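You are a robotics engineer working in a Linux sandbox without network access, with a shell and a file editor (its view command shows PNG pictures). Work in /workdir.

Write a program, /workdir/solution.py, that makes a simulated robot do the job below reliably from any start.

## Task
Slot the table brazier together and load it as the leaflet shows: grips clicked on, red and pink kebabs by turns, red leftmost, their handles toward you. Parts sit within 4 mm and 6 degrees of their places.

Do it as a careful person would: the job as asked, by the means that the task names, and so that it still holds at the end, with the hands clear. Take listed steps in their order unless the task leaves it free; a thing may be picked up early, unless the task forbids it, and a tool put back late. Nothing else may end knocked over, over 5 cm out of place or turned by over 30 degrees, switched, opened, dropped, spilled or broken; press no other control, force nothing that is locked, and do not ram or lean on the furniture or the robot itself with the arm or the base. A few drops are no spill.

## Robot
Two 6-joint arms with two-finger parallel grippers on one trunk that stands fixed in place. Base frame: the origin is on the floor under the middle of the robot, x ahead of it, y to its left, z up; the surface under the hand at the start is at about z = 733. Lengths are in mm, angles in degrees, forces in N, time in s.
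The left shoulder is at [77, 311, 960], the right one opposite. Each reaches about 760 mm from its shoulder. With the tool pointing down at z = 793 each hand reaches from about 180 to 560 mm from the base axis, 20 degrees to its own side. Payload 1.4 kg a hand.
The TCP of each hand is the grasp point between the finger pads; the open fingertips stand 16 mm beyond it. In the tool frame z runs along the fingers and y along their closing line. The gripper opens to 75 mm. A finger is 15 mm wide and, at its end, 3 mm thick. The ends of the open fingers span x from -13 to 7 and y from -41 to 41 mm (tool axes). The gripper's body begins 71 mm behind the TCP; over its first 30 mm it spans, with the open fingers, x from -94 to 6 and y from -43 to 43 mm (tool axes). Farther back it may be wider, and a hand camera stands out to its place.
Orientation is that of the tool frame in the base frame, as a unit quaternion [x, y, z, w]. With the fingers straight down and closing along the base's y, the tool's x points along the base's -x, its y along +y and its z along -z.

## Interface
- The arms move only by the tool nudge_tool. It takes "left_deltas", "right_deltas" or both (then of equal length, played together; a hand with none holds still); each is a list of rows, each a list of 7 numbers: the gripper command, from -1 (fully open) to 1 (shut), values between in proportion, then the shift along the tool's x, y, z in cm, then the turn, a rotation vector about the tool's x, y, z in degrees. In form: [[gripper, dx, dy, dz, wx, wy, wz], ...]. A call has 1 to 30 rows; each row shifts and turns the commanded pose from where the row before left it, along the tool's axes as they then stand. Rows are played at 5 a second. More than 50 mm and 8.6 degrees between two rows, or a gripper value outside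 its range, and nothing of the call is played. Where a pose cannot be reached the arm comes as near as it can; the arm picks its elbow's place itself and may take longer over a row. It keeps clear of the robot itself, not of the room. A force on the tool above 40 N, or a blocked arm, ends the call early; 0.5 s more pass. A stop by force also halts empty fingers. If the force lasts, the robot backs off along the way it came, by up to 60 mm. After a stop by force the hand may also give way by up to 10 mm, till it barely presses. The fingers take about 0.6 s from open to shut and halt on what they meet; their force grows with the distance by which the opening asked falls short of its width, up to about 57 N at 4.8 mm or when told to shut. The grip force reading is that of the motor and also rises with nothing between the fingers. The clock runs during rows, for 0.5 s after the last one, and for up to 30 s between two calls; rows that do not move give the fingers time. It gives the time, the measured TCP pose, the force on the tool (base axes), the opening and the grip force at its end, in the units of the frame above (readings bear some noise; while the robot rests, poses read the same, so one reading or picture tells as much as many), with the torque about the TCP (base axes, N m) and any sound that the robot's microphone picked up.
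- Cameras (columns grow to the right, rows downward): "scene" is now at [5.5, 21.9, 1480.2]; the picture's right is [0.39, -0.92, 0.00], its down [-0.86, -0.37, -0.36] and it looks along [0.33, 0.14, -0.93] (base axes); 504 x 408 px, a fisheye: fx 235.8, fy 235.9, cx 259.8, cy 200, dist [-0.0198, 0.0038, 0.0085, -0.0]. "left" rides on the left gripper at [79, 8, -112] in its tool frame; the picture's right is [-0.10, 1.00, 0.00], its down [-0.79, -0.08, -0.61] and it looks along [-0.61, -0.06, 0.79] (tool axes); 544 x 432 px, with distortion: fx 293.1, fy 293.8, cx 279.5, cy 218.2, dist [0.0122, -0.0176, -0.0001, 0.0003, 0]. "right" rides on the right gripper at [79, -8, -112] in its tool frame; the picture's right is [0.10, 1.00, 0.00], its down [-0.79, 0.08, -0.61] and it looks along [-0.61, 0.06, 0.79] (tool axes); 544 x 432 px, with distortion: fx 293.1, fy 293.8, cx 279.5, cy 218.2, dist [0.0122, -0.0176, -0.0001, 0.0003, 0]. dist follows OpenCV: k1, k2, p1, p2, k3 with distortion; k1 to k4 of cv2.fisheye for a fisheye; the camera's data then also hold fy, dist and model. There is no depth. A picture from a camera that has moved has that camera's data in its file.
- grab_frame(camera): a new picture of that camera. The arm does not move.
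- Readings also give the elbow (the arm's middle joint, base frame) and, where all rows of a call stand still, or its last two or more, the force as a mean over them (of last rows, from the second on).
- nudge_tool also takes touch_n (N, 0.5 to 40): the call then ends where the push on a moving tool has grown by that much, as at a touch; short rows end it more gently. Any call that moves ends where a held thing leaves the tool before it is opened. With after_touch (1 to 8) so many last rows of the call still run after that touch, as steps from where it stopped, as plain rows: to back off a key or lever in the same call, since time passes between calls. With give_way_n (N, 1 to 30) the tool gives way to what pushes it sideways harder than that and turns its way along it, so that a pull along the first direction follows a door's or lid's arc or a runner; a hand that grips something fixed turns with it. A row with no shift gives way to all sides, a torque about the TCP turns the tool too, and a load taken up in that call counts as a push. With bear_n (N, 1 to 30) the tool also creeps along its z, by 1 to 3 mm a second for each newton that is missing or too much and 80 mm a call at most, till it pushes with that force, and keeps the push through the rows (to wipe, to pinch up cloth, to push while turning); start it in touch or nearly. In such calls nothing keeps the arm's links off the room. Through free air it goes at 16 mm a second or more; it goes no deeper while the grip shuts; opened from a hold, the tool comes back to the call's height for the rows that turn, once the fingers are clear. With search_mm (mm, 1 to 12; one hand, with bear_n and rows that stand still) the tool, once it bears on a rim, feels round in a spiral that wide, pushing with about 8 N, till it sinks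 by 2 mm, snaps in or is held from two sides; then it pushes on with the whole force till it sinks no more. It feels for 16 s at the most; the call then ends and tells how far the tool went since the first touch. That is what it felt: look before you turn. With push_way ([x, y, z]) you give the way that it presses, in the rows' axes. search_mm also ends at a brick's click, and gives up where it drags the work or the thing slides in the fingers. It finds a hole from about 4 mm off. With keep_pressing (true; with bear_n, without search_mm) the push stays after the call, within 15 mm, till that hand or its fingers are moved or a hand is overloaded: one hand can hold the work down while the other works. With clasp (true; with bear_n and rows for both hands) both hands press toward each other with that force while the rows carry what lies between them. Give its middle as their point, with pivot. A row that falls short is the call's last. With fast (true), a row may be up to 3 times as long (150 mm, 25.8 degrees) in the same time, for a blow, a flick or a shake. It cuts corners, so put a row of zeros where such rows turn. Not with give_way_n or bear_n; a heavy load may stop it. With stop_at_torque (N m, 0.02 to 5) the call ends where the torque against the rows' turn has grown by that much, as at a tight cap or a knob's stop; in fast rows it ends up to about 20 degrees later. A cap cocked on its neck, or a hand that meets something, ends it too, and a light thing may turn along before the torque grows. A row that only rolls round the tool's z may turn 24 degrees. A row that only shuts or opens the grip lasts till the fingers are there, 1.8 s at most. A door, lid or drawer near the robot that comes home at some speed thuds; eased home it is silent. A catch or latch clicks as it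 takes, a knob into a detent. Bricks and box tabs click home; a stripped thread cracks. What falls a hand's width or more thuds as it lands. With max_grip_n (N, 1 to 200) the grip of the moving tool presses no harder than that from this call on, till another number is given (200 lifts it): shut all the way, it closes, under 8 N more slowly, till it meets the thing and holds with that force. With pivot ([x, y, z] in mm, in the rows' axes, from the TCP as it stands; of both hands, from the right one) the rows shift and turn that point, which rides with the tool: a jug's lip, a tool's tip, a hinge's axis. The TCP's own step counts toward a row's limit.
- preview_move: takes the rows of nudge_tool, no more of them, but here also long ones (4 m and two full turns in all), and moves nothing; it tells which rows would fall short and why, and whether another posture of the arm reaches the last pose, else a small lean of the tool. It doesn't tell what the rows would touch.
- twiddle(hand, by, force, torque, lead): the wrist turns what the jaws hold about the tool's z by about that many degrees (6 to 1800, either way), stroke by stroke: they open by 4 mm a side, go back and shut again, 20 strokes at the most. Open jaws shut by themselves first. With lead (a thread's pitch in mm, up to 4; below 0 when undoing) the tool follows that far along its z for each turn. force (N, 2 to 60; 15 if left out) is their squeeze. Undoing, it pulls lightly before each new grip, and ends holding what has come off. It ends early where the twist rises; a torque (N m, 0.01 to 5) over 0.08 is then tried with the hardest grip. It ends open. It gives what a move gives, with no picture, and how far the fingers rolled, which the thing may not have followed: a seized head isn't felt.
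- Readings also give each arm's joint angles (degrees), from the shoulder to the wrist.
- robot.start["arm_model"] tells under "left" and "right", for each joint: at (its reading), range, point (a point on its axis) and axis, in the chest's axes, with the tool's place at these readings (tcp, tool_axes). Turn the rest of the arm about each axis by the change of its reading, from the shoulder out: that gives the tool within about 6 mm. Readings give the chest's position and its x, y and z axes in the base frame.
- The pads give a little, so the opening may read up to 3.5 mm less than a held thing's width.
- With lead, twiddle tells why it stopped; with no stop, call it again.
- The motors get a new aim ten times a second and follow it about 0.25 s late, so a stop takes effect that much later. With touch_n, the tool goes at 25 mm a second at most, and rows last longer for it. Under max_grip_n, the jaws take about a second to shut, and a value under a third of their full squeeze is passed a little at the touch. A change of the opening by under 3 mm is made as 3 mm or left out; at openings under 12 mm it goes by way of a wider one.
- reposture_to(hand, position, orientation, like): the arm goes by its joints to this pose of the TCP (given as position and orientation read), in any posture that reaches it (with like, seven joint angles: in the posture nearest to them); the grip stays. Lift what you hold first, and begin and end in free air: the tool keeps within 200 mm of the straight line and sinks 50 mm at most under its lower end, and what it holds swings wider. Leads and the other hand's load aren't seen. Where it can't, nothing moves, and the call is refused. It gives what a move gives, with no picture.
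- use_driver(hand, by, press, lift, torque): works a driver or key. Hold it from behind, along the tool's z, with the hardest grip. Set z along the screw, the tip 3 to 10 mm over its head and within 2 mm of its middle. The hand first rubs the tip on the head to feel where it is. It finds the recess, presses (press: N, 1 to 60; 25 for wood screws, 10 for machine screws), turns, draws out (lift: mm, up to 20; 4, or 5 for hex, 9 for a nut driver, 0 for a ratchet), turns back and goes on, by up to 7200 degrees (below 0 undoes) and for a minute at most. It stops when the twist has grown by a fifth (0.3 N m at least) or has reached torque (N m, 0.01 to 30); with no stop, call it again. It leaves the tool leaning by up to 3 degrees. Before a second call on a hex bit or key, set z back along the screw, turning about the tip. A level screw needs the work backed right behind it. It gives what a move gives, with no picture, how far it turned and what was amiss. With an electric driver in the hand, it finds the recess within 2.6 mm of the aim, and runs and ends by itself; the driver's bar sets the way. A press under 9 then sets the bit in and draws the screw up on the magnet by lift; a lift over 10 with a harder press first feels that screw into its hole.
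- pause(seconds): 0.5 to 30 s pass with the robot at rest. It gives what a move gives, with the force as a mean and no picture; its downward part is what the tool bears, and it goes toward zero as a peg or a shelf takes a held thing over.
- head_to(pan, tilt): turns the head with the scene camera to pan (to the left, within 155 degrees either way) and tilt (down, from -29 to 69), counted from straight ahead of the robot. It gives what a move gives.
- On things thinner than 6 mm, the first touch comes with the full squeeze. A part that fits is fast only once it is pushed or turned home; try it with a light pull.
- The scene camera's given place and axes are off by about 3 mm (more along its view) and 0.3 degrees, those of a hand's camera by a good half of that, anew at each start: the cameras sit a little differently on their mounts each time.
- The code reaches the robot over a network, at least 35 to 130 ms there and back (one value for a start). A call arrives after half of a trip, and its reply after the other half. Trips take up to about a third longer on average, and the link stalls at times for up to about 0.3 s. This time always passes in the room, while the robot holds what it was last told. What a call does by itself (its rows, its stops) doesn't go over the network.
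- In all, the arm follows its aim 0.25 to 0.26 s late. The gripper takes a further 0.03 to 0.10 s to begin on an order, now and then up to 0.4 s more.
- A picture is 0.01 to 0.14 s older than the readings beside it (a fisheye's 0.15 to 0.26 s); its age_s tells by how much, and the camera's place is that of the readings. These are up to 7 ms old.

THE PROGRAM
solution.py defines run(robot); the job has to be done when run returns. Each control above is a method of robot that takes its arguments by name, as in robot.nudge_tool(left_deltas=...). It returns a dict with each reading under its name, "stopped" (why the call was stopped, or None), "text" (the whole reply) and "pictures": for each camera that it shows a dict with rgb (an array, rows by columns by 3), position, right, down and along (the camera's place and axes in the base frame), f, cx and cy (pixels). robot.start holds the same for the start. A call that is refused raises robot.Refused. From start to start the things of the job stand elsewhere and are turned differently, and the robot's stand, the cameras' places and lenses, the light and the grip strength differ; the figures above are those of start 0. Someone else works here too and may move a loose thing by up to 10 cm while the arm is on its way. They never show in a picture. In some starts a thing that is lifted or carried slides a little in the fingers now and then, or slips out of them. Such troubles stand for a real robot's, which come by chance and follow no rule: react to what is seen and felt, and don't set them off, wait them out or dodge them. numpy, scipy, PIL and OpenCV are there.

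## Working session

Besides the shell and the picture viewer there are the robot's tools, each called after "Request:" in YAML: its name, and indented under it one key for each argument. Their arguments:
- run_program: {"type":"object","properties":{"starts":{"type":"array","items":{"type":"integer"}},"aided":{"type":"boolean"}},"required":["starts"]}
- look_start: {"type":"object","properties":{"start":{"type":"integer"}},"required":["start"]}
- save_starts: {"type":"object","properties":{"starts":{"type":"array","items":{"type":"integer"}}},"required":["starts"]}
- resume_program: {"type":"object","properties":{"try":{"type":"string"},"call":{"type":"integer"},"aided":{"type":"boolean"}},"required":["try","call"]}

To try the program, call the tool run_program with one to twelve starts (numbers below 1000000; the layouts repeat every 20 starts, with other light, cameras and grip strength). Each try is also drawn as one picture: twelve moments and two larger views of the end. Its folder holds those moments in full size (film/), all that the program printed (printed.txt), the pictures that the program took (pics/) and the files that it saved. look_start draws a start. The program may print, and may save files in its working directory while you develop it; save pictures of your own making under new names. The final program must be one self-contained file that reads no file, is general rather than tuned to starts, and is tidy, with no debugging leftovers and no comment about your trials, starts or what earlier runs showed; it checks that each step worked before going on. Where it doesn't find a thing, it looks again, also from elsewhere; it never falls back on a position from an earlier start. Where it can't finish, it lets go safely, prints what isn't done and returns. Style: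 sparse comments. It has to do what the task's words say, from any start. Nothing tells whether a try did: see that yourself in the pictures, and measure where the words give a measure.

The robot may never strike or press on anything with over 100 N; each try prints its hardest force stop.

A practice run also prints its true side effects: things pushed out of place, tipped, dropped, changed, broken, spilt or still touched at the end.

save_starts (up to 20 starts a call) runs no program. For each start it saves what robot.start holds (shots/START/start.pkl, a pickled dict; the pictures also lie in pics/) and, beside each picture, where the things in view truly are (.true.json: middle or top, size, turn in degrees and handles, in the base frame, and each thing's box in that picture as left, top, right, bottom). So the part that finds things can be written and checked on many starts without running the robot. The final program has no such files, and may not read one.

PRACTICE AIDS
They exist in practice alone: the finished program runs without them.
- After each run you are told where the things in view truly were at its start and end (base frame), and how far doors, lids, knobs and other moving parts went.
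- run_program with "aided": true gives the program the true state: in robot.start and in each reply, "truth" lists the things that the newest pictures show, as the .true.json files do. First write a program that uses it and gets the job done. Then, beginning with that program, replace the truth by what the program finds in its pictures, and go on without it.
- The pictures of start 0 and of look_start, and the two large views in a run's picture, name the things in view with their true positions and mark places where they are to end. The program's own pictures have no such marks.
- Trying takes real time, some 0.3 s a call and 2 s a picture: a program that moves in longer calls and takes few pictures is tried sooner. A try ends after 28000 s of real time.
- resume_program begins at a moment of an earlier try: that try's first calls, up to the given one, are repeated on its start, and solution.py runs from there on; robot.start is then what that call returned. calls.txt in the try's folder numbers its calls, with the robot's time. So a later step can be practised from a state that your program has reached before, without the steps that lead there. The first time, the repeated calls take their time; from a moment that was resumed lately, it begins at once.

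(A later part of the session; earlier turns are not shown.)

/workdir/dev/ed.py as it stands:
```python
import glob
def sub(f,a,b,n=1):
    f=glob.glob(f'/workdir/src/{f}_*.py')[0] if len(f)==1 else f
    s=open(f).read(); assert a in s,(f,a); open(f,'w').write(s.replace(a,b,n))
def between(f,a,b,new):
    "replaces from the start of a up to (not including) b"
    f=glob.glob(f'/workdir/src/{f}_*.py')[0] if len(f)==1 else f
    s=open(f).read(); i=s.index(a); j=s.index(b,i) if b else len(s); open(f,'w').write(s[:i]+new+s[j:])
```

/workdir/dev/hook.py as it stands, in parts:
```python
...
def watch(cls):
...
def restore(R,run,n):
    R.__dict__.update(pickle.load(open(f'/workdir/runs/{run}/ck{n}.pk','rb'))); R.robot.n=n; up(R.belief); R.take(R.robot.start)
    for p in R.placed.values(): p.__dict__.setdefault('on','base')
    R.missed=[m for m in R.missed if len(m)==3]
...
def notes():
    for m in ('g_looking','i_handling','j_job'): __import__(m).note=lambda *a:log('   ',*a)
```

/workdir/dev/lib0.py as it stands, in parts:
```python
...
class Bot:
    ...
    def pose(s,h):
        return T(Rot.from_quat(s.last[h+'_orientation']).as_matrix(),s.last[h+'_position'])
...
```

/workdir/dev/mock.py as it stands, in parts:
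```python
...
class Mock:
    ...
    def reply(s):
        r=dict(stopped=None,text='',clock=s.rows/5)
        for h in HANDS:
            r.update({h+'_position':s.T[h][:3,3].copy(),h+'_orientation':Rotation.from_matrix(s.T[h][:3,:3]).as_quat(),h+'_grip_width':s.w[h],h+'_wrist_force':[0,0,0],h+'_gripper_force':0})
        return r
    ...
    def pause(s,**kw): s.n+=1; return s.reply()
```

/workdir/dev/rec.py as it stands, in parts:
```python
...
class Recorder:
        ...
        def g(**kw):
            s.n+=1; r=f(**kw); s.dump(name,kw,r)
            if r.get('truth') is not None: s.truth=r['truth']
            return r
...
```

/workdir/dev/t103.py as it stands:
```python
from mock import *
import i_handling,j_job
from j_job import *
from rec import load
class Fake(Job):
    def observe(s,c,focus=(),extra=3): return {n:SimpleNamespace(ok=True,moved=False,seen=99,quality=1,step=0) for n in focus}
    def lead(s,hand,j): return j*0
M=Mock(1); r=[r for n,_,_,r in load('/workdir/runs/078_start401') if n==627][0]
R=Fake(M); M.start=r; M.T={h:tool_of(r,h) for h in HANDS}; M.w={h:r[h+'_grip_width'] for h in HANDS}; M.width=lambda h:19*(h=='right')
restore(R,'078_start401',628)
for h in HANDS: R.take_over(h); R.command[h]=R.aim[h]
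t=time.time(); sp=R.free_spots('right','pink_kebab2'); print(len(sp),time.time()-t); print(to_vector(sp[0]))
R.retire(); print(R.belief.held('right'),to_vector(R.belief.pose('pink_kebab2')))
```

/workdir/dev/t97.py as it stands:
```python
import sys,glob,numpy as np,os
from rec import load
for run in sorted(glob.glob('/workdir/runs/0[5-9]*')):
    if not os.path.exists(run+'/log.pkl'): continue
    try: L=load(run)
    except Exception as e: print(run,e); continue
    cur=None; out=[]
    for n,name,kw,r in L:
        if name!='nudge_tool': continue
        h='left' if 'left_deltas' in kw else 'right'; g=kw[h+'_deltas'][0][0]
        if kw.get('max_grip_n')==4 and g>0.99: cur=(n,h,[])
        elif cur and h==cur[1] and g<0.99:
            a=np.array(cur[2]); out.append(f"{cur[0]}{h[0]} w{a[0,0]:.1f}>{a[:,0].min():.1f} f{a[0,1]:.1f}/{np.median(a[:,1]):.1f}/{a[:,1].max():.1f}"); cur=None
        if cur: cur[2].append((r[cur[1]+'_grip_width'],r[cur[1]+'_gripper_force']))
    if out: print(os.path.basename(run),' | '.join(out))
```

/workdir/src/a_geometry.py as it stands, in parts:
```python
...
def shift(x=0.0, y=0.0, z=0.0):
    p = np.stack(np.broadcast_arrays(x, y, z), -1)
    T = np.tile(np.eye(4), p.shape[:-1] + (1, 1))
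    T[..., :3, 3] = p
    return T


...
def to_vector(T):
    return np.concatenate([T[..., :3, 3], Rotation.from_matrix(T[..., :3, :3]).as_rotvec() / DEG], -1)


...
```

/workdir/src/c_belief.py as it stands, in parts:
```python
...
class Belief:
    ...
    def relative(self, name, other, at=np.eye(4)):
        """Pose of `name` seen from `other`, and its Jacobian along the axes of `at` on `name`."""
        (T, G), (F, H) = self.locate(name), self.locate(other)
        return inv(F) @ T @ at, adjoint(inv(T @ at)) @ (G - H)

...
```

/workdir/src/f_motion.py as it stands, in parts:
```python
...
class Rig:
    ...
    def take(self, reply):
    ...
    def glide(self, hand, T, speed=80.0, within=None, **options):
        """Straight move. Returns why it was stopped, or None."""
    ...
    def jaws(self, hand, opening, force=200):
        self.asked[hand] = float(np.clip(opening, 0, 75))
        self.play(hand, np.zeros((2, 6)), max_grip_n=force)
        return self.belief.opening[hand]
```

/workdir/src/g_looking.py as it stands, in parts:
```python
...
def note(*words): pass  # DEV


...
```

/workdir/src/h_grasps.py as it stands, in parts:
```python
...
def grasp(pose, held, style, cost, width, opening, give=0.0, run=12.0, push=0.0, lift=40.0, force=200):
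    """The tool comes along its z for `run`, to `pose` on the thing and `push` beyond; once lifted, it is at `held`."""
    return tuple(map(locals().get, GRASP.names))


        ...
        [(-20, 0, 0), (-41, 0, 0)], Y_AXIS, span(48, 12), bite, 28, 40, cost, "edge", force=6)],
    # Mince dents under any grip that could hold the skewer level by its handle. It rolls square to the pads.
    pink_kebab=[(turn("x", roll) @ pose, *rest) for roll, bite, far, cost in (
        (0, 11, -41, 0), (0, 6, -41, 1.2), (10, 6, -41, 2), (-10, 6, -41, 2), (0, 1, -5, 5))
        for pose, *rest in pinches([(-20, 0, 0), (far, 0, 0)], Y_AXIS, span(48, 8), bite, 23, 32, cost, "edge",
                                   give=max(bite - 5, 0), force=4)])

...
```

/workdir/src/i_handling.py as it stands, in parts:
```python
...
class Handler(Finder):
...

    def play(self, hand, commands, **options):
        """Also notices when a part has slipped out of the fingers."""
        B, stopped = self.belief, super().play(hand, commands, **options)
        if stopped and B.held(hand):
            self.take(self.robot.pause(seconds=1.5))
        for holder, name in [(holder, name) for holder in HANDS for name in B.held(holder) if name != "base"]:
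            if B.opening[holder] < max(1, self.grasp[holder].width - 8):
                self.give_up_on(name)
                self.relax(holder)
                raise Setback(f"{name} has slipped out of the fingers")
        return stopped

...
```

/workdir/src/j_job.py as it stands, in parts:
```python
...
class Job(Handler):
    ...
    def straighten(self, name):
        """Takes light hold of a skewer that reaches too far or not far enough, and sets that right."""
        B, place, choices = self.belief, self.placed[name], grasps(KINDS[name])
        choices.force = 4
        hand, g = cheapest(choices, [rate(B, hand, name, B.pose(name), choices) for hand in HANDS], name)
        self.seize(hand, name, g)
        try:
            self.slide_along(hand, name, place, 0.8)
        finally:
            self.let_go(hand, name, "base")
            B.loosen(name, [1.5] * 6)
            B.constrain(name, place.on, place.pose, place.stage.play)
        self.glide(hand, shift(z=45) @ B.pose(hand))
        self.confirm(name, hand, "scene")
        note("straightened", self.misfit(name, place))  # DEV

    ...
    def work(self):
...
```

```bash
cd /workdir; grep -n "CHECKPOINT" runs/084_start422/dev.log | tail -9 | cut -c1-60; cat dev/hook.py | head -70; cat dev/rec.py
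```

```text
285:CHECKPOINT 374 r3 clock 647 B:4/1 G:3/1 S1:4/0 S2:3/0 r1
298:CHECKPOINT 385 r1 clock 666 B:4/1 G:3/1 S1:4/0 S2:3/0 r1
305:CHECKPOINT 394 r1 clock 683 B:4/1 G:3/1 S1:4/0 S2:3/0 r1
318:CHECKPOINT 406 p1 clock 704 B:4/1 G:3/1 S1:4/0 S2:3/0 r1
325:CHECKPOINT 416 p1 clock 720 B:4/1 G:3/1 S1:4/0 S2:3/0 r1
338:CHECKPOINT 428 p3 clock 741 B:4/1 G:3/1 S1:4/0 S2:3/0 r1
345:CHECKPOINT 437 p3 clock 755 B:4/1 G:3/1 S1:4/0 S2:3/0 r1
360:CHECKPOINT 450 p2 clock 778 B:4/1 G:3/1 S1:4/0 S2:3/0 r1
379:CHECKPOINT 457 end t=1007 M307
import sys,os,time,pickle; sys.path[:0]=['/workdir/src','/workdir/dev']
import d_vision, g_looking
from draw import *
from rec import Recorder
np.set_printoptions(precision=1,suppress=True,linewidth=170)
LOG=None; T0=time.time()
def log(*a):
    global LOG
    if LOG is None: LOG=open('dev.log','a')
    print(*a,file=LOG,flush=True)
def truth_things(B,truth,sig=1.5,seed=0):
    cnt={}; rng=np.random.default_rng(seed)
    for t in truth:
        k,T=true_pose(t); sg=[sig,sig,.3,.1,.1,1]
        if 'plate' in k: sg=[sig,sig,.5,1,.3,1]
        if k in('grate','briquette','grip'): T[2,3]+=TABLE-carry(T,SHAPES[k].corners)[:,2].min()
        if t['tilt']>45: sg=[sig,.5,sig,.5,1,.5] if k=='grip' else [2,2,2,2,2,2]
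        if 'kebab' in k:
            sg=[2,sig,.5,3,1,1]; T[2,3]=751.7
        cnt[k]=cnt.get(k,0)+1; n=k if k in('base','grate') else f'{k}{cnt[k]}'; B.put(n,k,T,sg)
        if k=='end_plate' and t['tilt'] in(98,99) and t['centre'][2]<=745: snap(B,n)
    sp=min(B.named('side_plate'),key=lambda n:B.pose(n)[0,3])
    B.put('rack','rack',shift(*B.pose(sp)[:2,3],TABLE)@turn('z',-90),[1]*6)
    kb=B.named('red_kebab','pink_kebab')
    B.put('tray','tray',shift(*np.mean([carry(B.pose(n),[[-35,0,0]])[0] for n in kb],0)[:2],TABLE)@turn('z',heading(B.pose(kb[0]))),[2,2,.3,.1,.1,1])
    B.fence=np.array([B.pose('tray')[1,3]-380,B.pose('rack')[1,3]+450])
def watch(cls):
    "logs each observation and keeps picture + belief"
    pic,obs=cls.picture,cls.observe
    def picture(s,c):
        s._view=pic(s,c); s._before=pickle.dumps(slim(s.belief)); return s._view
    def observe(s,c,focus=(),*a,**k):
        r=obs(s,c,focus,*a,**k); n=s.robot.n
        txt=' '.join(f"{short(n_)}{'*' if n_ in focus else ''}:{f.seen:.0f}/{f.quality*100:.0f}/{f.step:.1f}" for n_,f in r.items())
        log(f'  [{n}] {c[0].upper()} {txt}')
        v=s._view; os.makedirs('obs',exist_ok=True)
        pickle.dump((c,dict(rgb=v.rgb.astype('u1'),f=v.focal[0],fy=v.focal[1],cx=v.centre[0],cy=v.centre[1],dist=v.dist,model='fish' if v.fisheye else ''),s._before,slim(s.belief),txt),open(f'obs/{n}.pk','wb'))
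        return r
    cls.picture,cls.observe=picture,observe
def slim(B):
    import copy; B=copy.copy(B); return B
def slim_view(v):
    import copy; v=copy.copy(v); v.rgb=v.log=v.features=None; return v
def short(n): return {'end_':'E','side':'S','grat':'G','briq':'Q','grip':'g','red_':'r','pink':'p','base':'B','tray':'T'}.get(n[:4],n)+(n[-1] if n[-1].isdigit() else '')
def checkpoint(R,tag=''):
    d={k:v for k,v in R.__dict__.items() if k not in('robot','_view','_before','reply','view','shots')}
    d['lens']={k:slim_view(v) for k,v in d['lens'].items()}; pickle.dump(d,open(f'ck{R.robot.n}.pk','wb')); log(f'CHECKPOINT {R.robot.n} {tag} t={time.time()-T0:.0f} M{__import__("resource").getrusage(0).ru_maxrss//1000}')
def restore(R,run,n):
    R.__dict__.update(pickle.load(open(f'/workdir/runs/{run}/ck{n}.pk','rb'))); R.robot.n=n; up(R.belief); R.take(R.robot.start)
    for p in R.placed.values(): p.__dict__.setdefault('on','base')
    R.missed=[m for m in R.missed if len(m)==3]
def state(R,h):
    r=R.reply; return f"lag{R.lag(h)} F{np.array(r[h+'_wrist_force'])} w{r[h+'_grip_width']} gf{r[h+'_gripper_force']} {r['stopped'] or ''}"
def snap(B,name):
    T=B.pose(name); p=T[:3,3]
    W=shift(p[0],p[1],0)@turn('z',heading(T))@turn('x',99.0); W[2,3]+=TABLE-carry(W,B.shape(name).corners)[:,2].min()
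    B.put(name,'end_plate',W,[.2]*6); B.loosen(name,[1.5,1.5,0,0,0,1],shift(*carry(W,[(0,0,62)])[0]))
def upgrade(R):
    B=R.belief
    up(B)
def up(B):
    B.__dict__.setdefault('on_edge',set())
    if not hasattr(B,'pressing'): B.pressing=dict.fromkeys(HANDS,0.0)
    if not hasattr(B,'quirky'):
        B.quirky=dict.fromkeys(HANDS,np.zeros(6))
        for h in HANDS: B.renew((h,'quirk'),[.01]*6)
    return B
def tr(R,key):
    return [(t['centre'],t['yaw'],t['tilt']) for t in R.robot.truth if key in t['name']]

import pickle,copy,os,time
class Recorder:
    "wraps the robot; logs calls and replies"
    def __init__(s,robot):
        s.r=robot; s.start=robot.start; s.Refused=robot.Refused; s.n=0; s.npic=0; s.f=open('log.pkl','ab'); s.truth=robot.start.get('truth')
        s.dump('start',{},robot.start)
    def dump(s,name,kw,r):
        r=dict(r); r['pictures']={c:{k:v for k,v in p.items() if k!='rgb'} for c,p in (r.get('pictures') or {}).items()}
        pickle.dump((s.n,name,kw,r),s.f); s.f.flush()
    def __getattr__(s,name):
        f=getattr(s.r,name)
        def g(**kw):
            s.n+=1; r=f(**kw); s.dump(name,kw,r)
            if r.get('truth') is not None: s.truth=r['truth']
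            return r
        return g
def load(run):
    out=[]
    with open(run+'/log.pkl','rb') as f:
        while True:
            try: out.append(pickle.load(f))
            except EOFError: return out
```

```bash
cd /workdir; cat > solution.py <<'EOF'
import sys,os; sys.path[:0]=['/workdir/src','/workdir/dev']
from j_job import *
from hook import *
notes(); watch(Watcher)
class Dev(Job):
    def close_on(s,hand,name,g):
        B=s.belief; T=B.pose(hand)
        def st(): return f"w{s.reply[hand+'_grip_width']} f{s.reply[hand+'_gripper_force']}"
        for ask,force in ((24,4),(23.5,4),(23.5,200),(23,4),(23,200),(22.5,4),(22,4),(21.5,4),(21.5,4),(21.5,4),(21.5,3),(0,3),(21.5,200),(0,4)):
            t=s.reply['clock']; s.jaws(hand,ask,force); a=st(); t=s.reply['clock']-t
            s.glide(hand,shift(z=8)@T,50,contact=True); b=st()
            s.take(s.robot.pause(seconds=2)); c=st()
            s.glide(hand,T,50,contact=True)
            s.jaws(hand,32,4)
            print(ask,force,round(t,2),a,'|',b,'|',c,'|',st())
        raise KeyboardInterrupt
def run(robot):
    R=Dev(Recorder(robot)); restore(R,'084_start422',385)
    try: R.work()
    except KeyboardInterrupt: pass
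EOF
```

```text
(no output)
```

Request:
resume_program:
  try: "084_start422"
  call: 385
  aided: true

```text
start 422: the program ran to its end; ended at 774 s after 76 calls; force stops 0; side effects: none; picture: runs/085_start422/film.png
truly, at the start (base frame, mm): brazier base middle [454.0, 22.0, 747.0], turned -91.0 degrees; brazier end plate middle [500.0, 330.0, 801.0], turned -90.0 degrees; notched side plate middle [390.0, 330.0, 776.0], turned -90.0 degrees; brazier end plate middle [630.0, 291.0, 750.0], turned 16.0 degrees; notched side plate middle [445.0, 330.0, 776.0], turned -90.0 degrees; coal grate middle [290.0, 341.0, 749.0], turned 95.0 degrees; charcoal briquette middle [255.0, -1.0, 749.0], turned -130.0 degrees; charcoal briquette middle [251.0, -118.0, 749.0], turned 87.0 degrees; lamb cube kebab middle [434.0, -199.0, 751.0], turned -84.0 degrees; minced kebab middle [444.0, -293.0, 751.0], turned -84.0 degrees; lamb cube kebab middle [439.0, -246.0, 751.0], turned -84.0 degrees; minced kebab middle [458.0, -433.0, 751.0], turned -84.0 degrees; lamb cube kebab middle [453.0, -386.0, 751.0], turned -84.0 degrees; minced kebab middle [449.0, -340.0, 751.0], turned -84.0 degrees; wooden carrying grip middle [236.0, -213.0, 739.0], turned -39.0 degrees; wooden carrying grip middle [243.0, -406.0, 746.0], turned -109.0 degrees
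truly, at the end (base frame, mm): brazier base middle [454.0, 22.0, 747.0], turned -91.0 degrees; brazier end plate middle [454.0, 144.0, 803.0], turned 179.0 degrees; notched side plate middle [388.0, 22.0, 808.0], turned 90.0 degrees; brazier end plate middle [453.0, -100.0, 804.0], turned -1.0 degrees; notched side plate middle [519.0, 21.0, 808.0], turned 90.0 degrees; coal grate middle [453.0, 22.0, 791.0], turned 89.0 degrees; charcoal briquette middle [452.0, -47.0, 795.0], turned -91.0 degrees; charcoal briquette middle [454.0, 90.0, 795.0], turned 90.0 degrees; lamb cube kebab middle [418.0, 41.0, 839.0], turned -90.0 degrees; minced kebab middle [444.0, -293.0, 751.0], turned -84.0 degrees; lamb cube kebab middle [417.0, -34.0, 839.0], turned -90.0 degrees; minced kebab middle [448.0, -435.0, 751.0], turned -84.0 degrees; lamb cube kebab middle [419.0, 117.0, 839.0], turned -91.0 degrees; minced kebab middle [449.0, -340.0, 751.0], turned -84.0 degrees; wooden carrying grip middle [454.0, 144.0, 863.0], turned 180.0 degrees; wooden carrying grip middle [453.0, -99.0, 863.0], turned 0.0 degrees
24 4 1.0 w23.2 f5.1 | w22.9 f4.3 | w22.9 f4.7 | w31.9 f0.1
23.5 4 1.8 w23.2 f4.7 | w23.2 f4.2 | w23.2 f4.4 | w32.2 f0.0
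23.5 200 1.0 w23.8 f3.3 | w23.8 f3.1 | w23.8 f3.3 | w31.6 f0.1
23 4 1.3 w23.5 f3.6 | w23.5 f3.5 | w23.5 f3.1 | w31.6 f0.1
23 200 1.0 w23.2 f4.4 | w23.2 f4.5 | w23.2 f4.7 | w32.2 f0.0
22.5 4 1.2 w23.2 f3.9 | w23.2 f4.7 | w23.2 f3.9 | w32.2 f0.1
22 4 1.2 w24.1 f2.7 | w24.1 f3.5 | w24.1 f3.0 | w31.9 f0.0
21.5 4 1.2 w22.3 f6.5 | w22.3 f6.4 | w22.3 f6.7 | w32.2 f0.1
21.5 4 1.2 w23.2 f3.5 | w23.2 f4.0 | w23.2 f3.6 | w32.2 f0.0
21.5 4 1.1 w23.8 f2.7 | w23.8 f2.5 | w23.8 f2.9 | w31.9 f0.0
21.5 3 1.2 w22.3 f6.4 | w22.3 f6.1 | w22.3 f6.3 | w32.2 f0.1
0 3 1.2 w23.2 f4.0 | w23.2 f4.1 | w23.2 f3.7 | w32.2 f0.0
21.5 200 0.9 w22.3 f6.1 | w22.3 f6.5 | w22.3 f6.3 | w32.2 f0.0
0 4 1.2 w23.2 f3.4 | w23.2 f3.6 | w23.2 f4.2 | w32.2 f0.0
```

```bash
cd /workdir; grep -H "in hand.*{'pink" runs/*/dev.log | cut -c1-120 | head -20; grep -h "width" src/*.py | cut -c1-170; cd dev; python3 t97.py | cut -c1-200 | head -40
```

```text
runs/061_start224/dev.log:    in hand 23.3 [-0.8 -0.4  4.3  0.1 -3.3  0.7] {'pink_kebab3'}
runs/061_start224/dev.log:    in hand 23.3 [-0.4  0.2 -0.1  0.2 -0.1  0.2] {'pink_kebab3'}
runs/078_start401/dev.log:    in hand 23.8 [-1.  -0.6  3.5 -0.5 18.6  1. ] {'pink_kebab2'}
runs/078_start415/dev.log:    in hand 23.0 [ 0.3 -0.   0.9 -1.7 -0.5  0.5] {'pink_kebab2'}
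runs/084_start420/dev.log:    in hand 17.2 [ 2.  -0.1  4.6 -0.7 -4.4  1.6] {'pink_kebab3'}
runs/084_start420/dev.log:    in hand 17.6 [ 0.8  0.2  2.4  0.  -0.5 -1. ] {'pink_kebab3'}
runs/084_start420/dev.log:    in hand 17.2 [0.1 0.  0.1 1.5 0.6 0.2] {'pink_kebab3'}
runs/084_start420/dev.log:    in hand 17.2 [ 0.4  0.1  0.5  1.1 -1.2  0.3] {'pink_kebab3'}
runs/084_start420/dev.log:    in hand 17.2 [-0.9  0.1 -1.2  2.2  1.   0.3] {'pink_kebab3'}
    def line(self, a, b, normals, colour, widths=(99, 99)):
        self.lines.append((np.array(a, float), np.array(b, float), unit(normals), widths, colour, self.slack))
        for k, (a, b, normals, widths, colour, slack) in enumerate(self.lines):
            rows += [np.r_[a + (b - a) * (i + 0.75) / (n + 0.5), (b - a) / length, normals.ravel(), widths,
    for widths in ((1.8, 1.5, 1.3), (1.3, 1.1, 1.0), (1.0, 0.9, 0.9)):
        if widths[0] > 1.5:
        for width in widths:
            match = strength / (1 + (miss / (width * E.sigma[:, None] / 0.6)) ** 2) ** 2
            self.belief.read(hand, T, reply[hand + "_grip_width"])
    (field, float) for field in ("cost", "give", "run", "push", "lift", "width", "opening", "force")])
def grasp(pose, held, style, cost, width, opening, give=0.0, run=12.0, push=0.0, lift=40.0, force=200):
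def pinches(points, closing, leans, bite, width, opening, cost=0.0, style="flat", at=np.eye(4), **more):
        rows.append(grasp(T, T, style, cost + 0.5 * (k > 0), width, opening, **more))
        width = 4 * np.cos(skew * DEG) + 12.5 * abs(np.sin(skew * DEG))
        opening = 2 * round(max(width + 9, 19) / 2)
        push = (opening - width) / 2 * abs(np.tan(skew * DEG)) + 2
    + [row for roll, width in ((0, 36), (30, 31), (-30, 31)) for row in pinches(
        [(x, 0, 0) for x in (0, 15, -15, 30, -30)], Y_AXIS, span(40, 20), 1, width, width + 10, 3, "edge",
       + pinches([(0, 0, 0)], Y_AXIS, span(15, 15), 6, 26, 42, 0, "width", shift(z=13) @ at, give=5)]
        apart = np.min([inside(hand_shape(giver, w), points).min((0, 2)) for w in (hold.width, hold.opening)], 0)
            if B.opening[holder] < max(1, self.grasp[holder].width - 8):
        width = self.jaws(hand, 0, g.force)
        note("closed", width, to_vector(B.relative(name, hand, g.pose)[0]))  # DEV
        if not max(g.width - 6, 1) < width < g.width + (13 if g.style == "skew" else 4):
052_start102 404r w24.1>23.9 f3.0/3.2/3.8 | 425r w23.9>23.9 f3.2/3.2/3.5 | 446r w23.7>23.7 f3.4/3.3/3.7
052_start105 563r w23.1>23.1 f5.5/5.0/5.6 | 585r w23.4>23.4 f4.2/4.5/5.1 | 607r w23.4>23.4 f4.7/4.2/4.7
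052_start107 493r w22.9>22.9 f4.2/4.6/4.9 | 517r w23.7>23.7 f3.2/3.0/3.9 | 540r w22.9>22.9 f4.7/4.5/5.0
052_start109 571r w22.8>22.5 f7.5/6.8/7.5 | 593r w23.7>23.7 f4.1/4.1/4.7 | 616r w23.9>23.9 f3.9/4.0/4.3
053_start67 598r w22.9>22.9 f4.1/4.3/4.9 | 620r w23.0>23.0 f3.8/4.0/4.5 | 641r w23.0>0.0 f4.7/4.7/12.5 | 665r w23.0>23.0 f4.5/4.0/4.5
053_start77 482r w23.9>23.9 f3.5/3.4/3.6 | 505r w23.0>23.0 f4.4/4.8/5.1 | 530r w23.2>23.2 f4.3/4.3/5.0
055_start210 411r w23.9>23.9 f4.1/3.9/4.3 | 432r w23.9>23.9 f4.0/3.6/4.5 | 457r w23.9>23.9 f4.2/3.8/4.3
055_start211 497r w23.8>0.0 f4.3/3.8/45.1 | 521r w23.8>23.8 f3.4/4.2/4.3 | 541r w24.2>24.0 f4.3/3.5/4.3 | 565r w23.4>23.4 f5.4/4.9/5.7
055_start212 504r w23.9>23.9 f3.2/3.2/3.5 | 524r w22.6>22.3 f7.6/5.8/7.6 | 549r w23.2>23.2 f3.5/3.8/4.0
055_start213 467r w22.7>22.7 f7.6/7.0/7.6 | 491r w22.2>22.2 f7.1/6.4/7.1 | 514r w24.0>24.0 f3.9/3.4/3.9
055_start214 391r w23.8>21.8 f3.1/5.7/6.7 | 408l w22.7>0.0 f4.7/20.9/37.3 | 434l w23.2>23.2 f5.2/4.7/5.2 | 462r w21.6>21.6 f6.3/6.3/6.6 | 483r w23.1>23.1 f5.2/4.8/5.9
055_start215 465r w23.2>23.2 f5.4/5.0/5.5 | 488r w23.9>23.9 f3.1/3.4/3.7 | 511r w23.9>23.9 f3.2/3.9/4.2
055_start216 452r w23.0>23.0 f4.3/4.1/4.5 | 474r w23.8>23.8 f3.3/2.5/3.3 | 496r w23.6>23.6 f3.0/3.0/3.4
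055_start217 514r w23.8>23.8 f3.9/3.2/3.9 | 536r w23.0>23.0 f4.9/4.7/5.0 | 556r w23.6>23.6 f3.9/3.3/3.9
055_start218 488r w24.0>24.0 f3.1/3.1/3.4 | 510r w24.0>24.0 f2.6/3.2/3.5 | 532r w23.2>23.2 f5.1/4.8/5.2
055_start219 575r w23.7>23.7 f2.9/3.4/3.9 | 596r w23.7>23.7 f3.5/3.5/3.6 | 619r w23.7>23.7 f3.1/3.1/3.6
056_start214 433l w24.8>23.0 f3.9/4.7/5.1
057_start214 432l w22.5>22.4 f7.1/5.8/7.1
058_start214 433l w23.9>23.9 f3.8/3.4/3.8
059_start220 488r w23.4>23.4 f3.3/3.0/4.0 | 510r w24.0>21.3 f2.6/4.5/6.3 | 533r w22.5>22.5 f2.6/3.1/3.4 | 554r w23.4>23.4 f3.7/3.2/3.7 | 581r w0.0>0.0 f11.5/11.5/11.5 | 604l w26.7>25.5 f12.1/6.0/12.1
059_start221 592r w23.9>23.9 f3.7/3.6/3.7 | 615r w22.8>22.5 f7.0/6.6/7.2 | 636r w23.7>23.7 f4.2/2.5/4.2 | 659r w22.5>22.5 f7.4/6.8/7.4 | 683r w22.4>22.3 f6.9/6.2/6.9 | 707r w23.1>0.0 f3.7/4.8/6.7 | 73
059_start222 466r w23.1>23.1 f4.9/4.6/4.9 | 489r w23.2>23.2 f4.3/4.3/4.3 | 514r w23.8>23.8 f3.3/3.3/3.6 | 537r w23.6>23.6 f3.4/3.5/3.7
059_start223 489r w23.1>23.1 f4.4/4.3/4.8 | 512r w23.9>23.9 f2.6/2.9/3.1 | 535r w22.6>22.4 f6.2/6.2/6.2 | 558r w24.2>24.2 f3.2/3.1/3.2 | 583r w22.6>22.4 f6.2/5.8/6.2 | 600r w23.4>23.4 f3.2/3.6/4.1
059_start224 545r w23.0>23.0 f4.6/4.2/4.6 | 569r w24.0>24.0 f3.0/2.6/3.0 | 594r w24.0>19.7 f2.5/6.3/7.1 | 625r w23.5>23.5 f3.2/3.2/3.2 | 650r w23.0>23.0 f3.3/3.6/4.1
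059_start225 496r w23.0>23.0 f4.5/4.5/4.7 | 521r w23.8>23.8 f3.2/3.4/3.8 | 543r w23.0>23.0 f5.2/4.8/5.2 | 564r w24.1>23.8 f2.9/3.3/3.7 | 589r w23.2>23.2 f4.3/4.4/5.1
060_start214 433l w21.6>21.0 f9.6/7.0/9.6 | 454r w22.4>22.1 f7.6/6.0/7.6
061_start224 593r w23.0>23.0 f3.6/3.8/4.2 | 615r w23.3>23.3 f3.7/3.6/3.8 | 632r w23.3>23.3 f3.2/3.8/4.2
062_start226 501r w24.0>24.0 f3.8/4.0/4.6 | 529l w23.6>23.6 f5.0/4.6/5.0 | 552r w22.8>22.4 f6.6/6.9/7.5 | 575r w23.6>23.6 f3.8/4.2/4.4
062_start230 540r w24.0>24.0 f3.6/3.8/4.3 | 567l w21.6>21.4 f8.2/7.3/8.2 | 591r w22.8>22.6 f6.6/6.6/7.2 | 613r w22.3>22.3 f6.5/6.5/7.5
064_start233 494r w22.2>22.2 f6.9/7.0/7.7 | 517r w24.0>24.0 f3.2/3.7/4.1 | 542r w23.4>23.4 f4.8/4.8/5.0
064_start234 419r w22.7>22.4 f7.6/6.0/7.6 | 441r w23.5>23.5 f4.2/4.1/4.7 | 462r w23.5>23.5 f4.1/4.1/5.0
064_start235 494r w23.2>23.2 f5.2/5.0/5.2 | 516r w23.9>23.9 f3.5/3.3/3.5 | 539r w23.2>23.2 f4.6/4.9/5.1 | 571r w23.2>23.2 f4.0/4.2/5.0
064_start236 442r w23.0>23.0 f4.4/4.5/4.9 | 465r w23.0>23.0 f4.3/4.2/4.4 | 486r w23.0>23.0 f4.6/4.2/4.6
064_start237 571r w23.2>23.2 f5.6/5.3/5.6 | 595r w24.1>24.1 f3.4/3.5/4.1 | 618r w23.2>23.2 f4.9/5.1/6.0
064_start238 472r w23.1>23.1 f4.3/4.5/5.2 | 494r w23.9>23.9 f3.0/3.0/3.2 | 519r w23.0>23.0 f4.8/4.7/5.1
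064_start239 581r w24.1>24.1 f3.9/3.3/3.9 | 603r w23.5>23.5 f4.8/4.4/4.8 | 624r w23.7>23.5 f4.6/4.2/4.8
064_start241 566r w23.0>23.0 f4.0/4.0/4.6 | 590r w23.8>23.8 f2.4/2.6/3.0 | 613r w23.0>23.0 f3.8/3.8/4.5
068_start300 517r w23.0>23.0 f4.6/4.4/5.0 | 553r w23.0>23.0 f3.6/4.4/4.7 | 574r w23.1>23.1 f3.6/4.1/4.5
068_start302 473r w22.9>22.9 f4.5/4.3/4.7 | 497r w23.0>22.9 f3.9/4.3/4.8 | 521r w23.0>22.9 f4.0/4.0/4.5 | 553r w23.0>23.0 f4.0/4.0/4.7
068_start311 475r w23.3>23.3 f4.7/4.9/5.1 | 498r w24.1>24.1 f3.5/3.6/3.9 | 521r w22.6>22.5 f6.4/6.8/7.3 | 550r w22.9>22.9 f6.1/5.7/6.1
```

```bash
cd /workdir/dev; sed 's/==4 and/==6 and/' t97.py > t103.py; python3 t103.py | tr '|' '\n' | grep -v "w0\.\|w[0-9]\." | head; python3 - <<'EOF'
from ed import *
sub('h','''"lift", "width", "opening", "force")])''','''"lift", "width", "opening", "force", "shut")])''')
sub('h','''lift=40.0, force=200):
    """The tool comes along its z for `run`, to `pose` on the thing and `push` beyond; once lifted, it is at `held`."""''','''lift=40.0, force=200, shut=0.0):
    """The tool comes along its z for `run`, to `pose` on the thing and `push` beyond, where the fingers close from
    `opening` to `shut`. Once lifted, it is at `held`."""''')
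sub('h','''give=max(bite - 5, 0), force=4)])''','''give=max(bite - 5, 0), shut=22.5)])''')
sub('h','''    # Mince dents under any grip that could hold the skewer level by its handle. It rolls square to the pads.
''','''    # Mince dents under any grip that could hold the skewer level by its handle, and fingers that keep up a force
    # sink into it. It rolls square to the pads.
''')
sub('i','''            if B.opening[holder] < max(1, self.grasp[holder].width - 8):
''','''            if not self.grips(holder, self.grasp[holder], 8):
''')
sub('i','''    def play(self, hand, commands, **options):
''','''    def grips(self, hand, g, leeway):
        squeezes = not g.shut or self.reply[hand + "_gripper_force"] > 0.8
        return squeezes and self.belief.opening[hand] > max(g.width - leeway, 1)

    def play(self, hand, commands, **options):
''')
sub('i','''        width = self.jaws(hand, 0, g.force)
        note("closed", width, to_vector(B.relative(name, hand, g.pose)[0]))  # DEV
        if not max(g.width - 6, 1) < width < g.width + (13 if g.style == "skew" else 4):
''','''        width = self.jaws(hand, g.shut, g.force)
        note("closed", width, self.reply[hand + "_gripper_force"], to_vector(B.relative(name, hand, g.pose)[0]))  # DEV
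        if not self.grips(hand, g, 6) or width > g.width + (13 if g.style == "skew" else 4):
''')
sub('j','''        choices.force = 4
''','''        choices.force[choices.shut == 0] = 4
''')
EOF
grep -n "asked" ../src/*.py; grep -n "gripper_force\|max_grip" mock*.py | head
```

```text
 478l w26.4>26.4 f8.9/8.7/9.1 
../src/f_motion.py:141:        self.tool, self.lens, self.aim, self.command, self.drag, self.trim, self.asked = ({} for _ in range(7))
../src/f_motion.py:147:            self.drag[hand], self.trim[hand], self.asked[hand] = np.zeros(6), np.zeros(6), 75.0
../src/f_motion.py:181:        rows = np.c_[np.full(len(steps), 1 - self.asked[hand] / 37.5), steps].tolist()
../src/f_motion.py:295:        self.asked[hand] = float(np.clip(opening, 0, 75))
../src/j_job.py:461:            if not B.held(hand) and not self.asked[hand]:
19:            r.update({h+'_position':s.T[h][:3,3].copy(),h+'_orientation':Rotation.from_matrix(s.T[h][:3,:3]).as_quat(),h+'_grip_width':s.w[h],h+'_wrist_force':[0,0,0],h+'_gripper_force':0})
```

```bash
cd /workdir/dev; f=../runs/084_start429/dev.log; n=$(grep -n "grate has slipped" $f | head -1 | cut -d: -f1); sed -n "$((n-25)),$((n+260))p" $f | grep -v '^  File\|^    [a-zA-Z~^].*(.*self\|~~~\|\^\^\|Traceback\|return Job\|self\.\|raise \|Dev\.\|^$' | cut -c1-200
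```

```text
f_motion.Setback: grate has slipped out of the fingers
    fills red_kebab1:0.47 red_kebab2:0.55 red_kebab3:0.46 pink_kebab1:0.77 pink_kebab2:0.76 pink_kebab3:0.72 briquette2:0.61 grip1:0.73 grip2:0.64 briquette1:0.64
  [266] L 
  [268] L Q2:19/94/2.8
  [270] L Q2:14/98/0.3 Q1:9/89/0.5
    fallen grate [365.4 367.3 748.9] 3 [364. 367. 740.   4.  -3. -87.] 0.79
    on edge set()
CHECKPOINT 270 S2 clock 494 B:5/0 S1:4/0 S2:5/0 r1:4/0 r2:4/0 r3:4/0 p1:3/0 p2:3/0 p3:3/0 Q2:5/0 g1:4/0/180 g2:5/0/0 E1:4/0/0 E2:5/0/0 Q1:5/0 G:6/0 t=717 M309
    choose ('left', 'grate') flat [   0.    -2.    23.6 -114.   114.    24.2] 1.5
  [273] L E1:19/85/1.1 B:7/77/0.2 G*:218/82/5.2
    at grasp [-1.1 -0.1 -0.6]
    closed 5.8 [-0.9  0.2 -0.   0.  -0.3 -0. ]
  [279] L E1:18/84/1.7 G*:241/96/2.1
    in hand 5.8 [ 0.   0.   1.4  0.1 -0.   0. ] 
CHECKPOINT 279 S2 clock 514 B:5/0 S1:4/0 S2:5/0 r1:4/0 r2:4/0 r3:4/0 p1:3/0 p2:3/0 p3:3/0 Q2:5/0 g1:4/0/180 g2:5/0/0 E1:5/0/0 E2:5/0/0 Q1:5/0 G:5/0 t=730 M309
    put grate left ('grate', 0) [inf 0.7]
  [281] L E2:15/77/1.7 E1:11/79/0.6 S1:23/83/1.0 G*:238/91/1.4 B*:0/0/0.0
    blind [-1.2 -0.1 76.4 -0.1  0.2  0.2]
  [285] L S1:44/88/2.3 E2:17/78/0.8 E1:13/78/1.3 G*:238/89/0.2 B*:0/0/0.0
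  [286] R S1:44/79/1.5 E1:15/81/0.9 G*:107/82/1.3 B*:7/95/0.3
    mouth [-1.2 -0.5 75.6 -0.2  0.3  0.1] [0.2 0.3 0.2 0.1 0.1 0.1]
    dip (0, 0) [-0.2 -0.3 60.3 -0.3  0.1 -0.4] [-0.1  0.   0.3]
  [293] L S1:101/87/2.4 S2:36/73/0.7 G*:66/75/0.2
    halt 7 [-0.4 -0.4  6.4 -0.3  0.2 -0.4]
    halt [-0.6  0.3  6.3  0.1 -0.1  0.2]
    down [ 0.3  0.6 -1.   0.1 -0.1  0.1] [ 0.6 -0.1  2. ]
  [299] R S1:46/89/1.2 E1:17/93/0.7 S2:36/80/1.1 G*:38/79/0.8
    placed [ 0.8  0.2 -0.2  0.1  0.   0.5]
CHECKPOINT 299 G clock 542 B:5/0 S1:4/0 S2:5/0 r1:4/0 r2:4/0 r3:4/0 p1:3/0 p2:3/0 p3:3/0 Q2:5/0 g1:4/0/180 g2:4/0/0 E1:5/0/0 E2:5/0/0 Q1:5/0 G:5/1 t=757 M309
    choose ('left', 'briquette2') edge [ -0.9   0.    4.9   0.  170.    0. ] 2.2
  [303] L S1:23/75/1.4 Q2*:29/95/0.9
    at grasp [-0.7  0.5  0.2]
    closed 35.3 [ 0.   0.9 -0.4  0.   0.   0.4]
    doubt {'left'} 0.68 0.71 False 0.25 [ 0.1 -0.  -0.  -0.   0.   0. ]
    doubt {'left'} 0.68 0.78 True 1.0 [ 0.3 -0.1 -0.1 -0.1 -0.4  0. ]
  [309] L S1:25/79/0.8 Q2*:30/95/1.7
    in hand 35.3 [-1.4  0.  -0.3 -0.2  0.2  0.1] 
CHECKPOINT 309 G clock 563 B:5/0 S1:4/0 S2:5/0 r1:4/0 r2:4/0 r3:4/0 p1:3/0 p2:3/0 p3:3/0 Q2:3/0 g1:4/0/180 g2:4/0/0 E1:5/0/0 E2:5/0/0 Q1:5/0 G:5/1 t=772 M309
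    put briquette2 left ('briquette', 0) [inf  2.]
  [311] L E1:39/98/1.4 G:56/95/2.4 Q1:20/92/0.7 Q2*:29/95/0.4 B*:0/0/0.0
    blind [-1.2 -1.1 19.7 -0.2  0.1  0.1]
  [314] L E1:53/89/0.9 S2:52/92/0.8 S1:49/73/1.9 Q2*:12/80/0.9 B*:5/84/0.3
  [315] R S1:30/82/1.4 E1:12/94/1.1 Q2*:17/75/1.2 B*:7/100/0.3
    mouth [-2.1 -1.4 15.   0.1  0.3 -0.2] [0.4 0.4 0.7 0.9 0.8 0.5]
  [319] L E1:52/86/1.0 S2:51/90/0.7 S1:45/81/1.2 Q2*:10/84/0.8
    halt 3.9334032273480943 [-0.3  0.7  4.6  0.4  0.1  0.1]
    halt [ 0.  -0.3  4.7  0.2  0.  -0.2]
    down [ 0.  -0.3  4.7  0.2  0.  -0.2] [-0.1 -0.   0.2]
  [324] R S1:30/85/1.1 E1:13/92/0.3 S2:21/66/0.3 Q2*:12/89/2.4
    placed [ 1.2  1.6  0.6 -0.1 -0.2  0.1]
CHECKPOINT 324 Q2 clock 586 B:5/0 S1:4/0 S2:5/0 r1:4/0 r2:4/0 r3:4/0 p1:3/0 p2:3/0 p3:3/0 Q2:6/0 g1:4/0/180 g2:4/0/0 E1:4/0/0 E2:5/0/0 Q1:5/0 G:5/0 t=792 M309
    choose ('left', 'briquette1') edge [-19.5   0.    4.3 173.9   0.  -46.6] 5.0
  [328] L r3:18/98/0.4 r1:15/79/0.5 T:14/83/0.2 Q1*:29/88/3.0
    at grasp [-0.5 -0.9  0.3]
    closed 35.6 [-0.2  1.8  0.  -0.2  0.  -0.1]
  [333] L r3:20/93/0.4 r1:17/76/0.5 T:15/76/0.2 Q1*:32/94/1.5
    in hand 35.6 [-1.4  0.   0.1 -0.3  0.3 -0.2] 
CHECKPOINT 333 Q2 clock 606 B:5/0 S1:4/0 S2:5/0 r1:4/0 r2:4/0 r3:4/0 p1:3/0 p2:3/0 p3:3/0 Q2:6/0 g1:4/0/180 g2:4/0/0 E1:5/0/0 E2:5/0/0 Q1:5/0 G:5/0 t=806 M309
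    put briquette1 left ('briquette', 1) [3.8 inf]
  [335] L E2:25/86/1.4 G:48/89/0.6 S1:44/79/0.5 Q1*:32/97/0.3 B*:0/0/0.0
    blind [ 0.5  1.  18.8  0.3 -0.2 -0. ]
  [339] L G:71/94/1.4 S1:48/65/1.9 S2:44/92/1.3 Q1*:32/96/0.2 B*:0/0/0.0
  [340] R r3:23/91/0.3 E2:33/84/2.6 S1:27/85/0.2 Q1*:7/70/0.5 B*:14/87/0.4
    mouth [ 0.6  0.4 19.6  0.2 -0.  -0. ] [0.3 0.2 0.2 0.4 0.2 0.2]
  [342] L G:92/95/1.3 S1:44/74/1.8 S2:40/82/1.1 Q1*:32/98/0.2
    halt 9.898078489323666 [ 0.8  1.4  6.9  0.3 -0.   0.2]
    halt [ 1.4  1.   9.   0.1 -0.6  0. ]
    down [ 1.4  1.   9.   0.1 -0.6  0. ] [-0.3  0.3 -0.3]
  [348] R r3:23/93/0.6 E2:32/83/0.7 S1:27/83/0.6 Q1*:4/100/0.7
  [349] L E2:31/89/1.2 S1:53/75/0.8 G:51/95/0.9 Q1*:22/96/1.0
    placed [ 2.4  1.  -0.5  0.2 -0.  -0. ]
CHECKPOINT 349 Q1 clock 627 B:5/0 S1:4/0 S2:5/0 r1:4/0 r2:4/0 r3:4/0 p1:3/0 p2:4/0 p3:3/0 Q2:6/0 g1:4/0/180 g2:4/0/0 E1:4/0/0 E2:5/0/0 Q1:5/0 G:5/0 t=828 M309
  [352] R S1:42/85/1.0 g1:16/73/1.3 g2:12/84/1.6 T:12/92/0.2
    unsure grip1 []
  [354] R r3:23/88/1.7 r1:21/89/1.5 T:14/100/0.5 g2:12/88/1.9
    pocket grip1 [(np.float64(0.31), np.float64(0.0)), (np.float64(0.68), np.float64(-0.92))]
  [356] R p3:20/95/1.2 p2:18/93/1.1 r2:20/96/1.1 p1:19/88/1.2
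    unsure grip2 [(np.float64(0.31), np.float64(0.0)), (np.float64(0.68), np.float64(-0.92))]
  [358] R p1:23/99/0.8 p2:23/89/0.8 r2:20/95/1.7 p3:16/100/0.7
    pocket grip2 [(np.float64(0.28), np.float64(0.0)), (np.float64(0.69), np.float64(0.93))]
    choose ('right', 'grip1') ends [  0.   11.3  10.   69.3 -69.3  69.3] 9.4
  [362] R T:11/94/1.2 r3:6/99/1.3 g1*:16/74/0.8
    at grasp [-0.6 -1.3  0.1]
    closed 59.0 [-0.4 -0.4  0.3  0.2 -0.1 -0.1]
  [369] R T:11/95/0.3 g1*:15/99/1.2
    in hand 59.0 [ 0.   0.   1.  -0.1 -0.2  0.4] 
CHECKPOINT 369 Q1 clock 665 B:5/0 S1:4/0 S2:5/0 r1:4/0 r2:4/0 r3:5/0 p1:4/0 p2:4/0 p3:3/0 Q2:6/0 g1:5/1/1 g2:3/0/0 E1:5/0/0 E2:5/0/0 Q1:5/0 G:5/0 t=860 M309
    put grip1 right ('grip', 0) [inf inf]
  [372] R G:26/84/0.6 g1*:15/94/0.6
  [375] L S2:43/71/2.3 g1*:11/82/1.5
    doubt {'left', 'right'} 0.71 0.79 True 0.25 [ 0.1  0.   0.   0.  -0.1 -0.1] [ 0.1 -0.   0.   0.   0.  -0. ]
  [377] L S2:45/75/1.1 g1*:11/98/0.5
    taking [-0.1 -1.4  1.1]
    closed 12.2 [-0.5  0.1  0.1  0.2 -0.1  0.1]
    doubt {'left'} 0.7 0.7 False 0.25 [ 0.1 -0.  -0.   0.  -0.  -0.1]
    doubt {'left'} 0.7 0.67 False 1.0 [ 0.2  0.1  0.1 -0.4  0.1  0.2]
  [385] L S2:49/70/0.7 g1*:12/100/1.0
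CHECKPOINT 385 Q1 clock 693 B:5/0 S1:4/0 S2:5/0 r1:4/0 r2:4/0 r3:5/0 p1:3/0 p2:4/0 p3:3/0 Q2:6/0 g1:6/0/17 g2:3/0/0 E1:5/0/0 E2:5/0/0 Q1:5/0 G:5/0 t=894 M309
    put grip1 left ('grip', 0) [0.5 inf]
  [387] L G:94/83/0.8 S2:50/76/1.6 Q2:20/86/3.4 g1*:11/98/0.7 E1*:20/92/0.4
    blind [-0.5  0.8 24.5  0.1 -0.4  0.1]
  [390] L G:96/88/1.0 S2:49/70/1.0 S1:26/84/0.6 g1*:11/95/0.3 E1*:17/94/0.2
  [391] R G:107/82/0.8 S1:32/94/1.0 Q2:20/96/0.8 g1*:13/86/0.8 E1*:21/91/1.0
    mouth [-0.4  0.8 24.7  0.1 -0.7  0. ] [0.3 0.3 0.3 0.4 0.5 0.4]
    dip (0, 0) [ 0.8  0.2 11.6  0.  -0.2  0.1] [-0.7 -0.4  0.6]
    down [ 0.4  0.  -0.5 -0.1 -0.1  0.2] [-0.4 -0.2  2.5]
    press 6 [456.1 170.4 871.5 -18.8 158.6   3.4] [-0.4 -0.2  2.5] [-0.3, -0.4, 6.1]
    press 0.0 [454.3 171.  868.6 -18.8 159.    3.5] [-1.3  0.2  0.5] [-0.3, -1.1, 12.3]
  [401] R G:108/86/0.9 E1:17/86/1.0 S1:33/95/0.8 g1*:16/95/0.6
    placed [ 0.  -0.2 -0.2  0.3 -0.  -0. ]
CHECKPOINT 401 g1 clock 715 B:6/0 S1:4/0 S2:5/0 r1:4/0 r2:4/0 r3:5/0 p1:3/0 p2:4/0 p3:3/0 Q2:5/1 g1:5/0/0 g2:3/0/0 E1:5/0/0 E2:5/0/0 Q1:5/0 G:5/0 t=923 M309
  [404] L G:78/95/1.7 S2:43/97/1.1 B:14/94/0.8 E1:26/96/0.6
  [406] L G:93/82/0.8 S2:43/88/1.2 g1:14/95/1.2 E2:14/94/0.4
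    reconsider briquette2 [np.float64(0.37), np.float64(0.71)] [ 0.3  3.6 -1.7 -2.1 -0.5  0.2]
    choose ('left', 'briquette2') edge [  0.   0.   5.   0. 180.   0.] 4.4
  [409] L G:74/90/0.9 E1:36/97/1.0 g1:22/96/1.8 Q2*:17/88/0.5
    at grasp [0.5 0.4 0.2]
    closed 50.0 [-1.  -0.5 -1.  -0.   0.   0.1]
f_motion.Setback: missed briquette2
    fills red_kebab1:0.48 red_kebab2:0.54 red_kebab3:0.47 pink_kebab1:0.77 pink_kebab2:0.77 pink_kebab3:0.73 grip2:0.60
CHECKPOINT 419 g1 clock 755 B:6/0 S1:4/0 S2:5/0 r1:4/0 r2:4/0 r3:5/0 p1:3/0 p2:4/0 p3:3/0 Q2:5/0 g1:5/0/1 g2:3/0/0 E1:5/0/0 E2:5/0/0 Q1:5/0 G:6/0 t=959 M309
    choose ('left', 'briquette2') edge [-22.   0.   5.   0. 180.   0.] 4.7
  [422] L E1:39/92/1.9 G:56/85/1.2 B:17/77/0.2 Q2*:13/77/0.7
    at grasp [ 0.9 -0.   1.5]
    closed 50.0 [ 1.1 -1.1  0.6  0.2 -0.2 -0.3]
f_motion.Setback: missed briquette2
    fills red_kebab1:0.48 red_kebab2:0.53 red_kebab3:0.48 pink_kebab1:0.77 pink_kebab2:0.76 pink_kebab3:0.73 grip2:0.61
CHECKPOINT 432 g1 clock 783 B:6/0 S1:4/0 S2:5/0 r1:4/0 r2:4/0 r3:5/0 p1:3/0 p2:4/0 p3:3/0 Q2:6/0 g1:5/0/1 g2:3/0/0 E1:5/0/0 E2:5/0/0 Q1:5/1 G:6/0 t=983 M309
    choose ('left', 'briquette2') edge [ 21.1   0.    4.9   0.  170.    0. ] 5.1
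  [435] L G:83/86/2.7 S1:42/84/2.5 S2:44/94/4.7 Q2*:17/94/1.2
    at grasp [ 0.8  0.5 -1.3]
    closed 50.0 [-1.7  1.2 -2.1 -0.5 -0.3  0.2]
f_motion.Setback: missed briquette2
    fills red_kebab1:0.47 red_kebab2:0.54 red_kebab3:0.47 pink_kebab1:0.77 pink_kebab2:0.76 pink_kebab3:0.73 grip2:0.61
CHECKPOINT 447 g1 clock 812 B:6/0 S1:4/0 S2:5/0 r1:4/0 r2:4/0 r3:5/0 p1:3/0 p2:4/0 p3:3/0 Q2:6/0 g1:5/0/1 g2:3/0/0 E1:5/0/0 E2:5/0/0 Q1:6/1 G:7/1 t=1002 M309
    choose ('left', 'briquette2') edge [ -1.7   0.    4.7   0.  160.    0. ] 5.7
  [450] L E1:40/94/2.0 g1:23/100/0.8 S2:40/70/2.7 Q2*:0/0/0.0
  [451] S T:12/97/0.1 G:29/53/0.1 p2:11/95/0.1 Q2*:4/63/0.1
    at grasp [ 0.2  0.7 -0.8]
    closed 50.0 [-0.5  0.5 -0.6 -0.1 -0.   0.1]
f_motion.Setback: missed briquette2
    fills red_kebab1:0.47 red_kebab2:0.54 red_kebab3:0.47 pink_kebab1:0.77 pink_kebab2:0.76 pink_kebab3:0.72 grip2:0.63
CHECKPOINT 463 g1 clock 840 B:6/0 S1:4/0 S2:5/0 r1:4/0 r2:4/0 r3:5/0 p1:3/0 p2:4/0 p3:3/0 Q2:5/0 g1:5/0/1 g2:3/0/0 E1:5/0/0 E2:5/0/0 Q1:6/1 G:7/1 t=1023 M309
    choose ('left', 'briquette2') edge [ 19.5   0.    4.3   0.  150.    0. ] 6.5
  [466] L g1:26/90/1.6 S2:32/71/1.9 E1:27/96/1.9 Q2*:0/0/0.0
  [467] S T:12/97/0.1 G:29/47/0.1 p2:11/96/0.1 Q2*:4/67/0.2
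    at grasp [-0.   0.4 -0.6]
    closed 49.7 [-1.4  0.3 -0.7 -0.1 -0.1  0.2]
f_motion.Setback: missed briquette2
    fills red_kebab1:0.49 red_kebab2:0.54 red_kebab3:0.48 pink_kebab1:0.78 pink_kebab2:0.76 pink_kebab3:0.72 grip2:0.62
```

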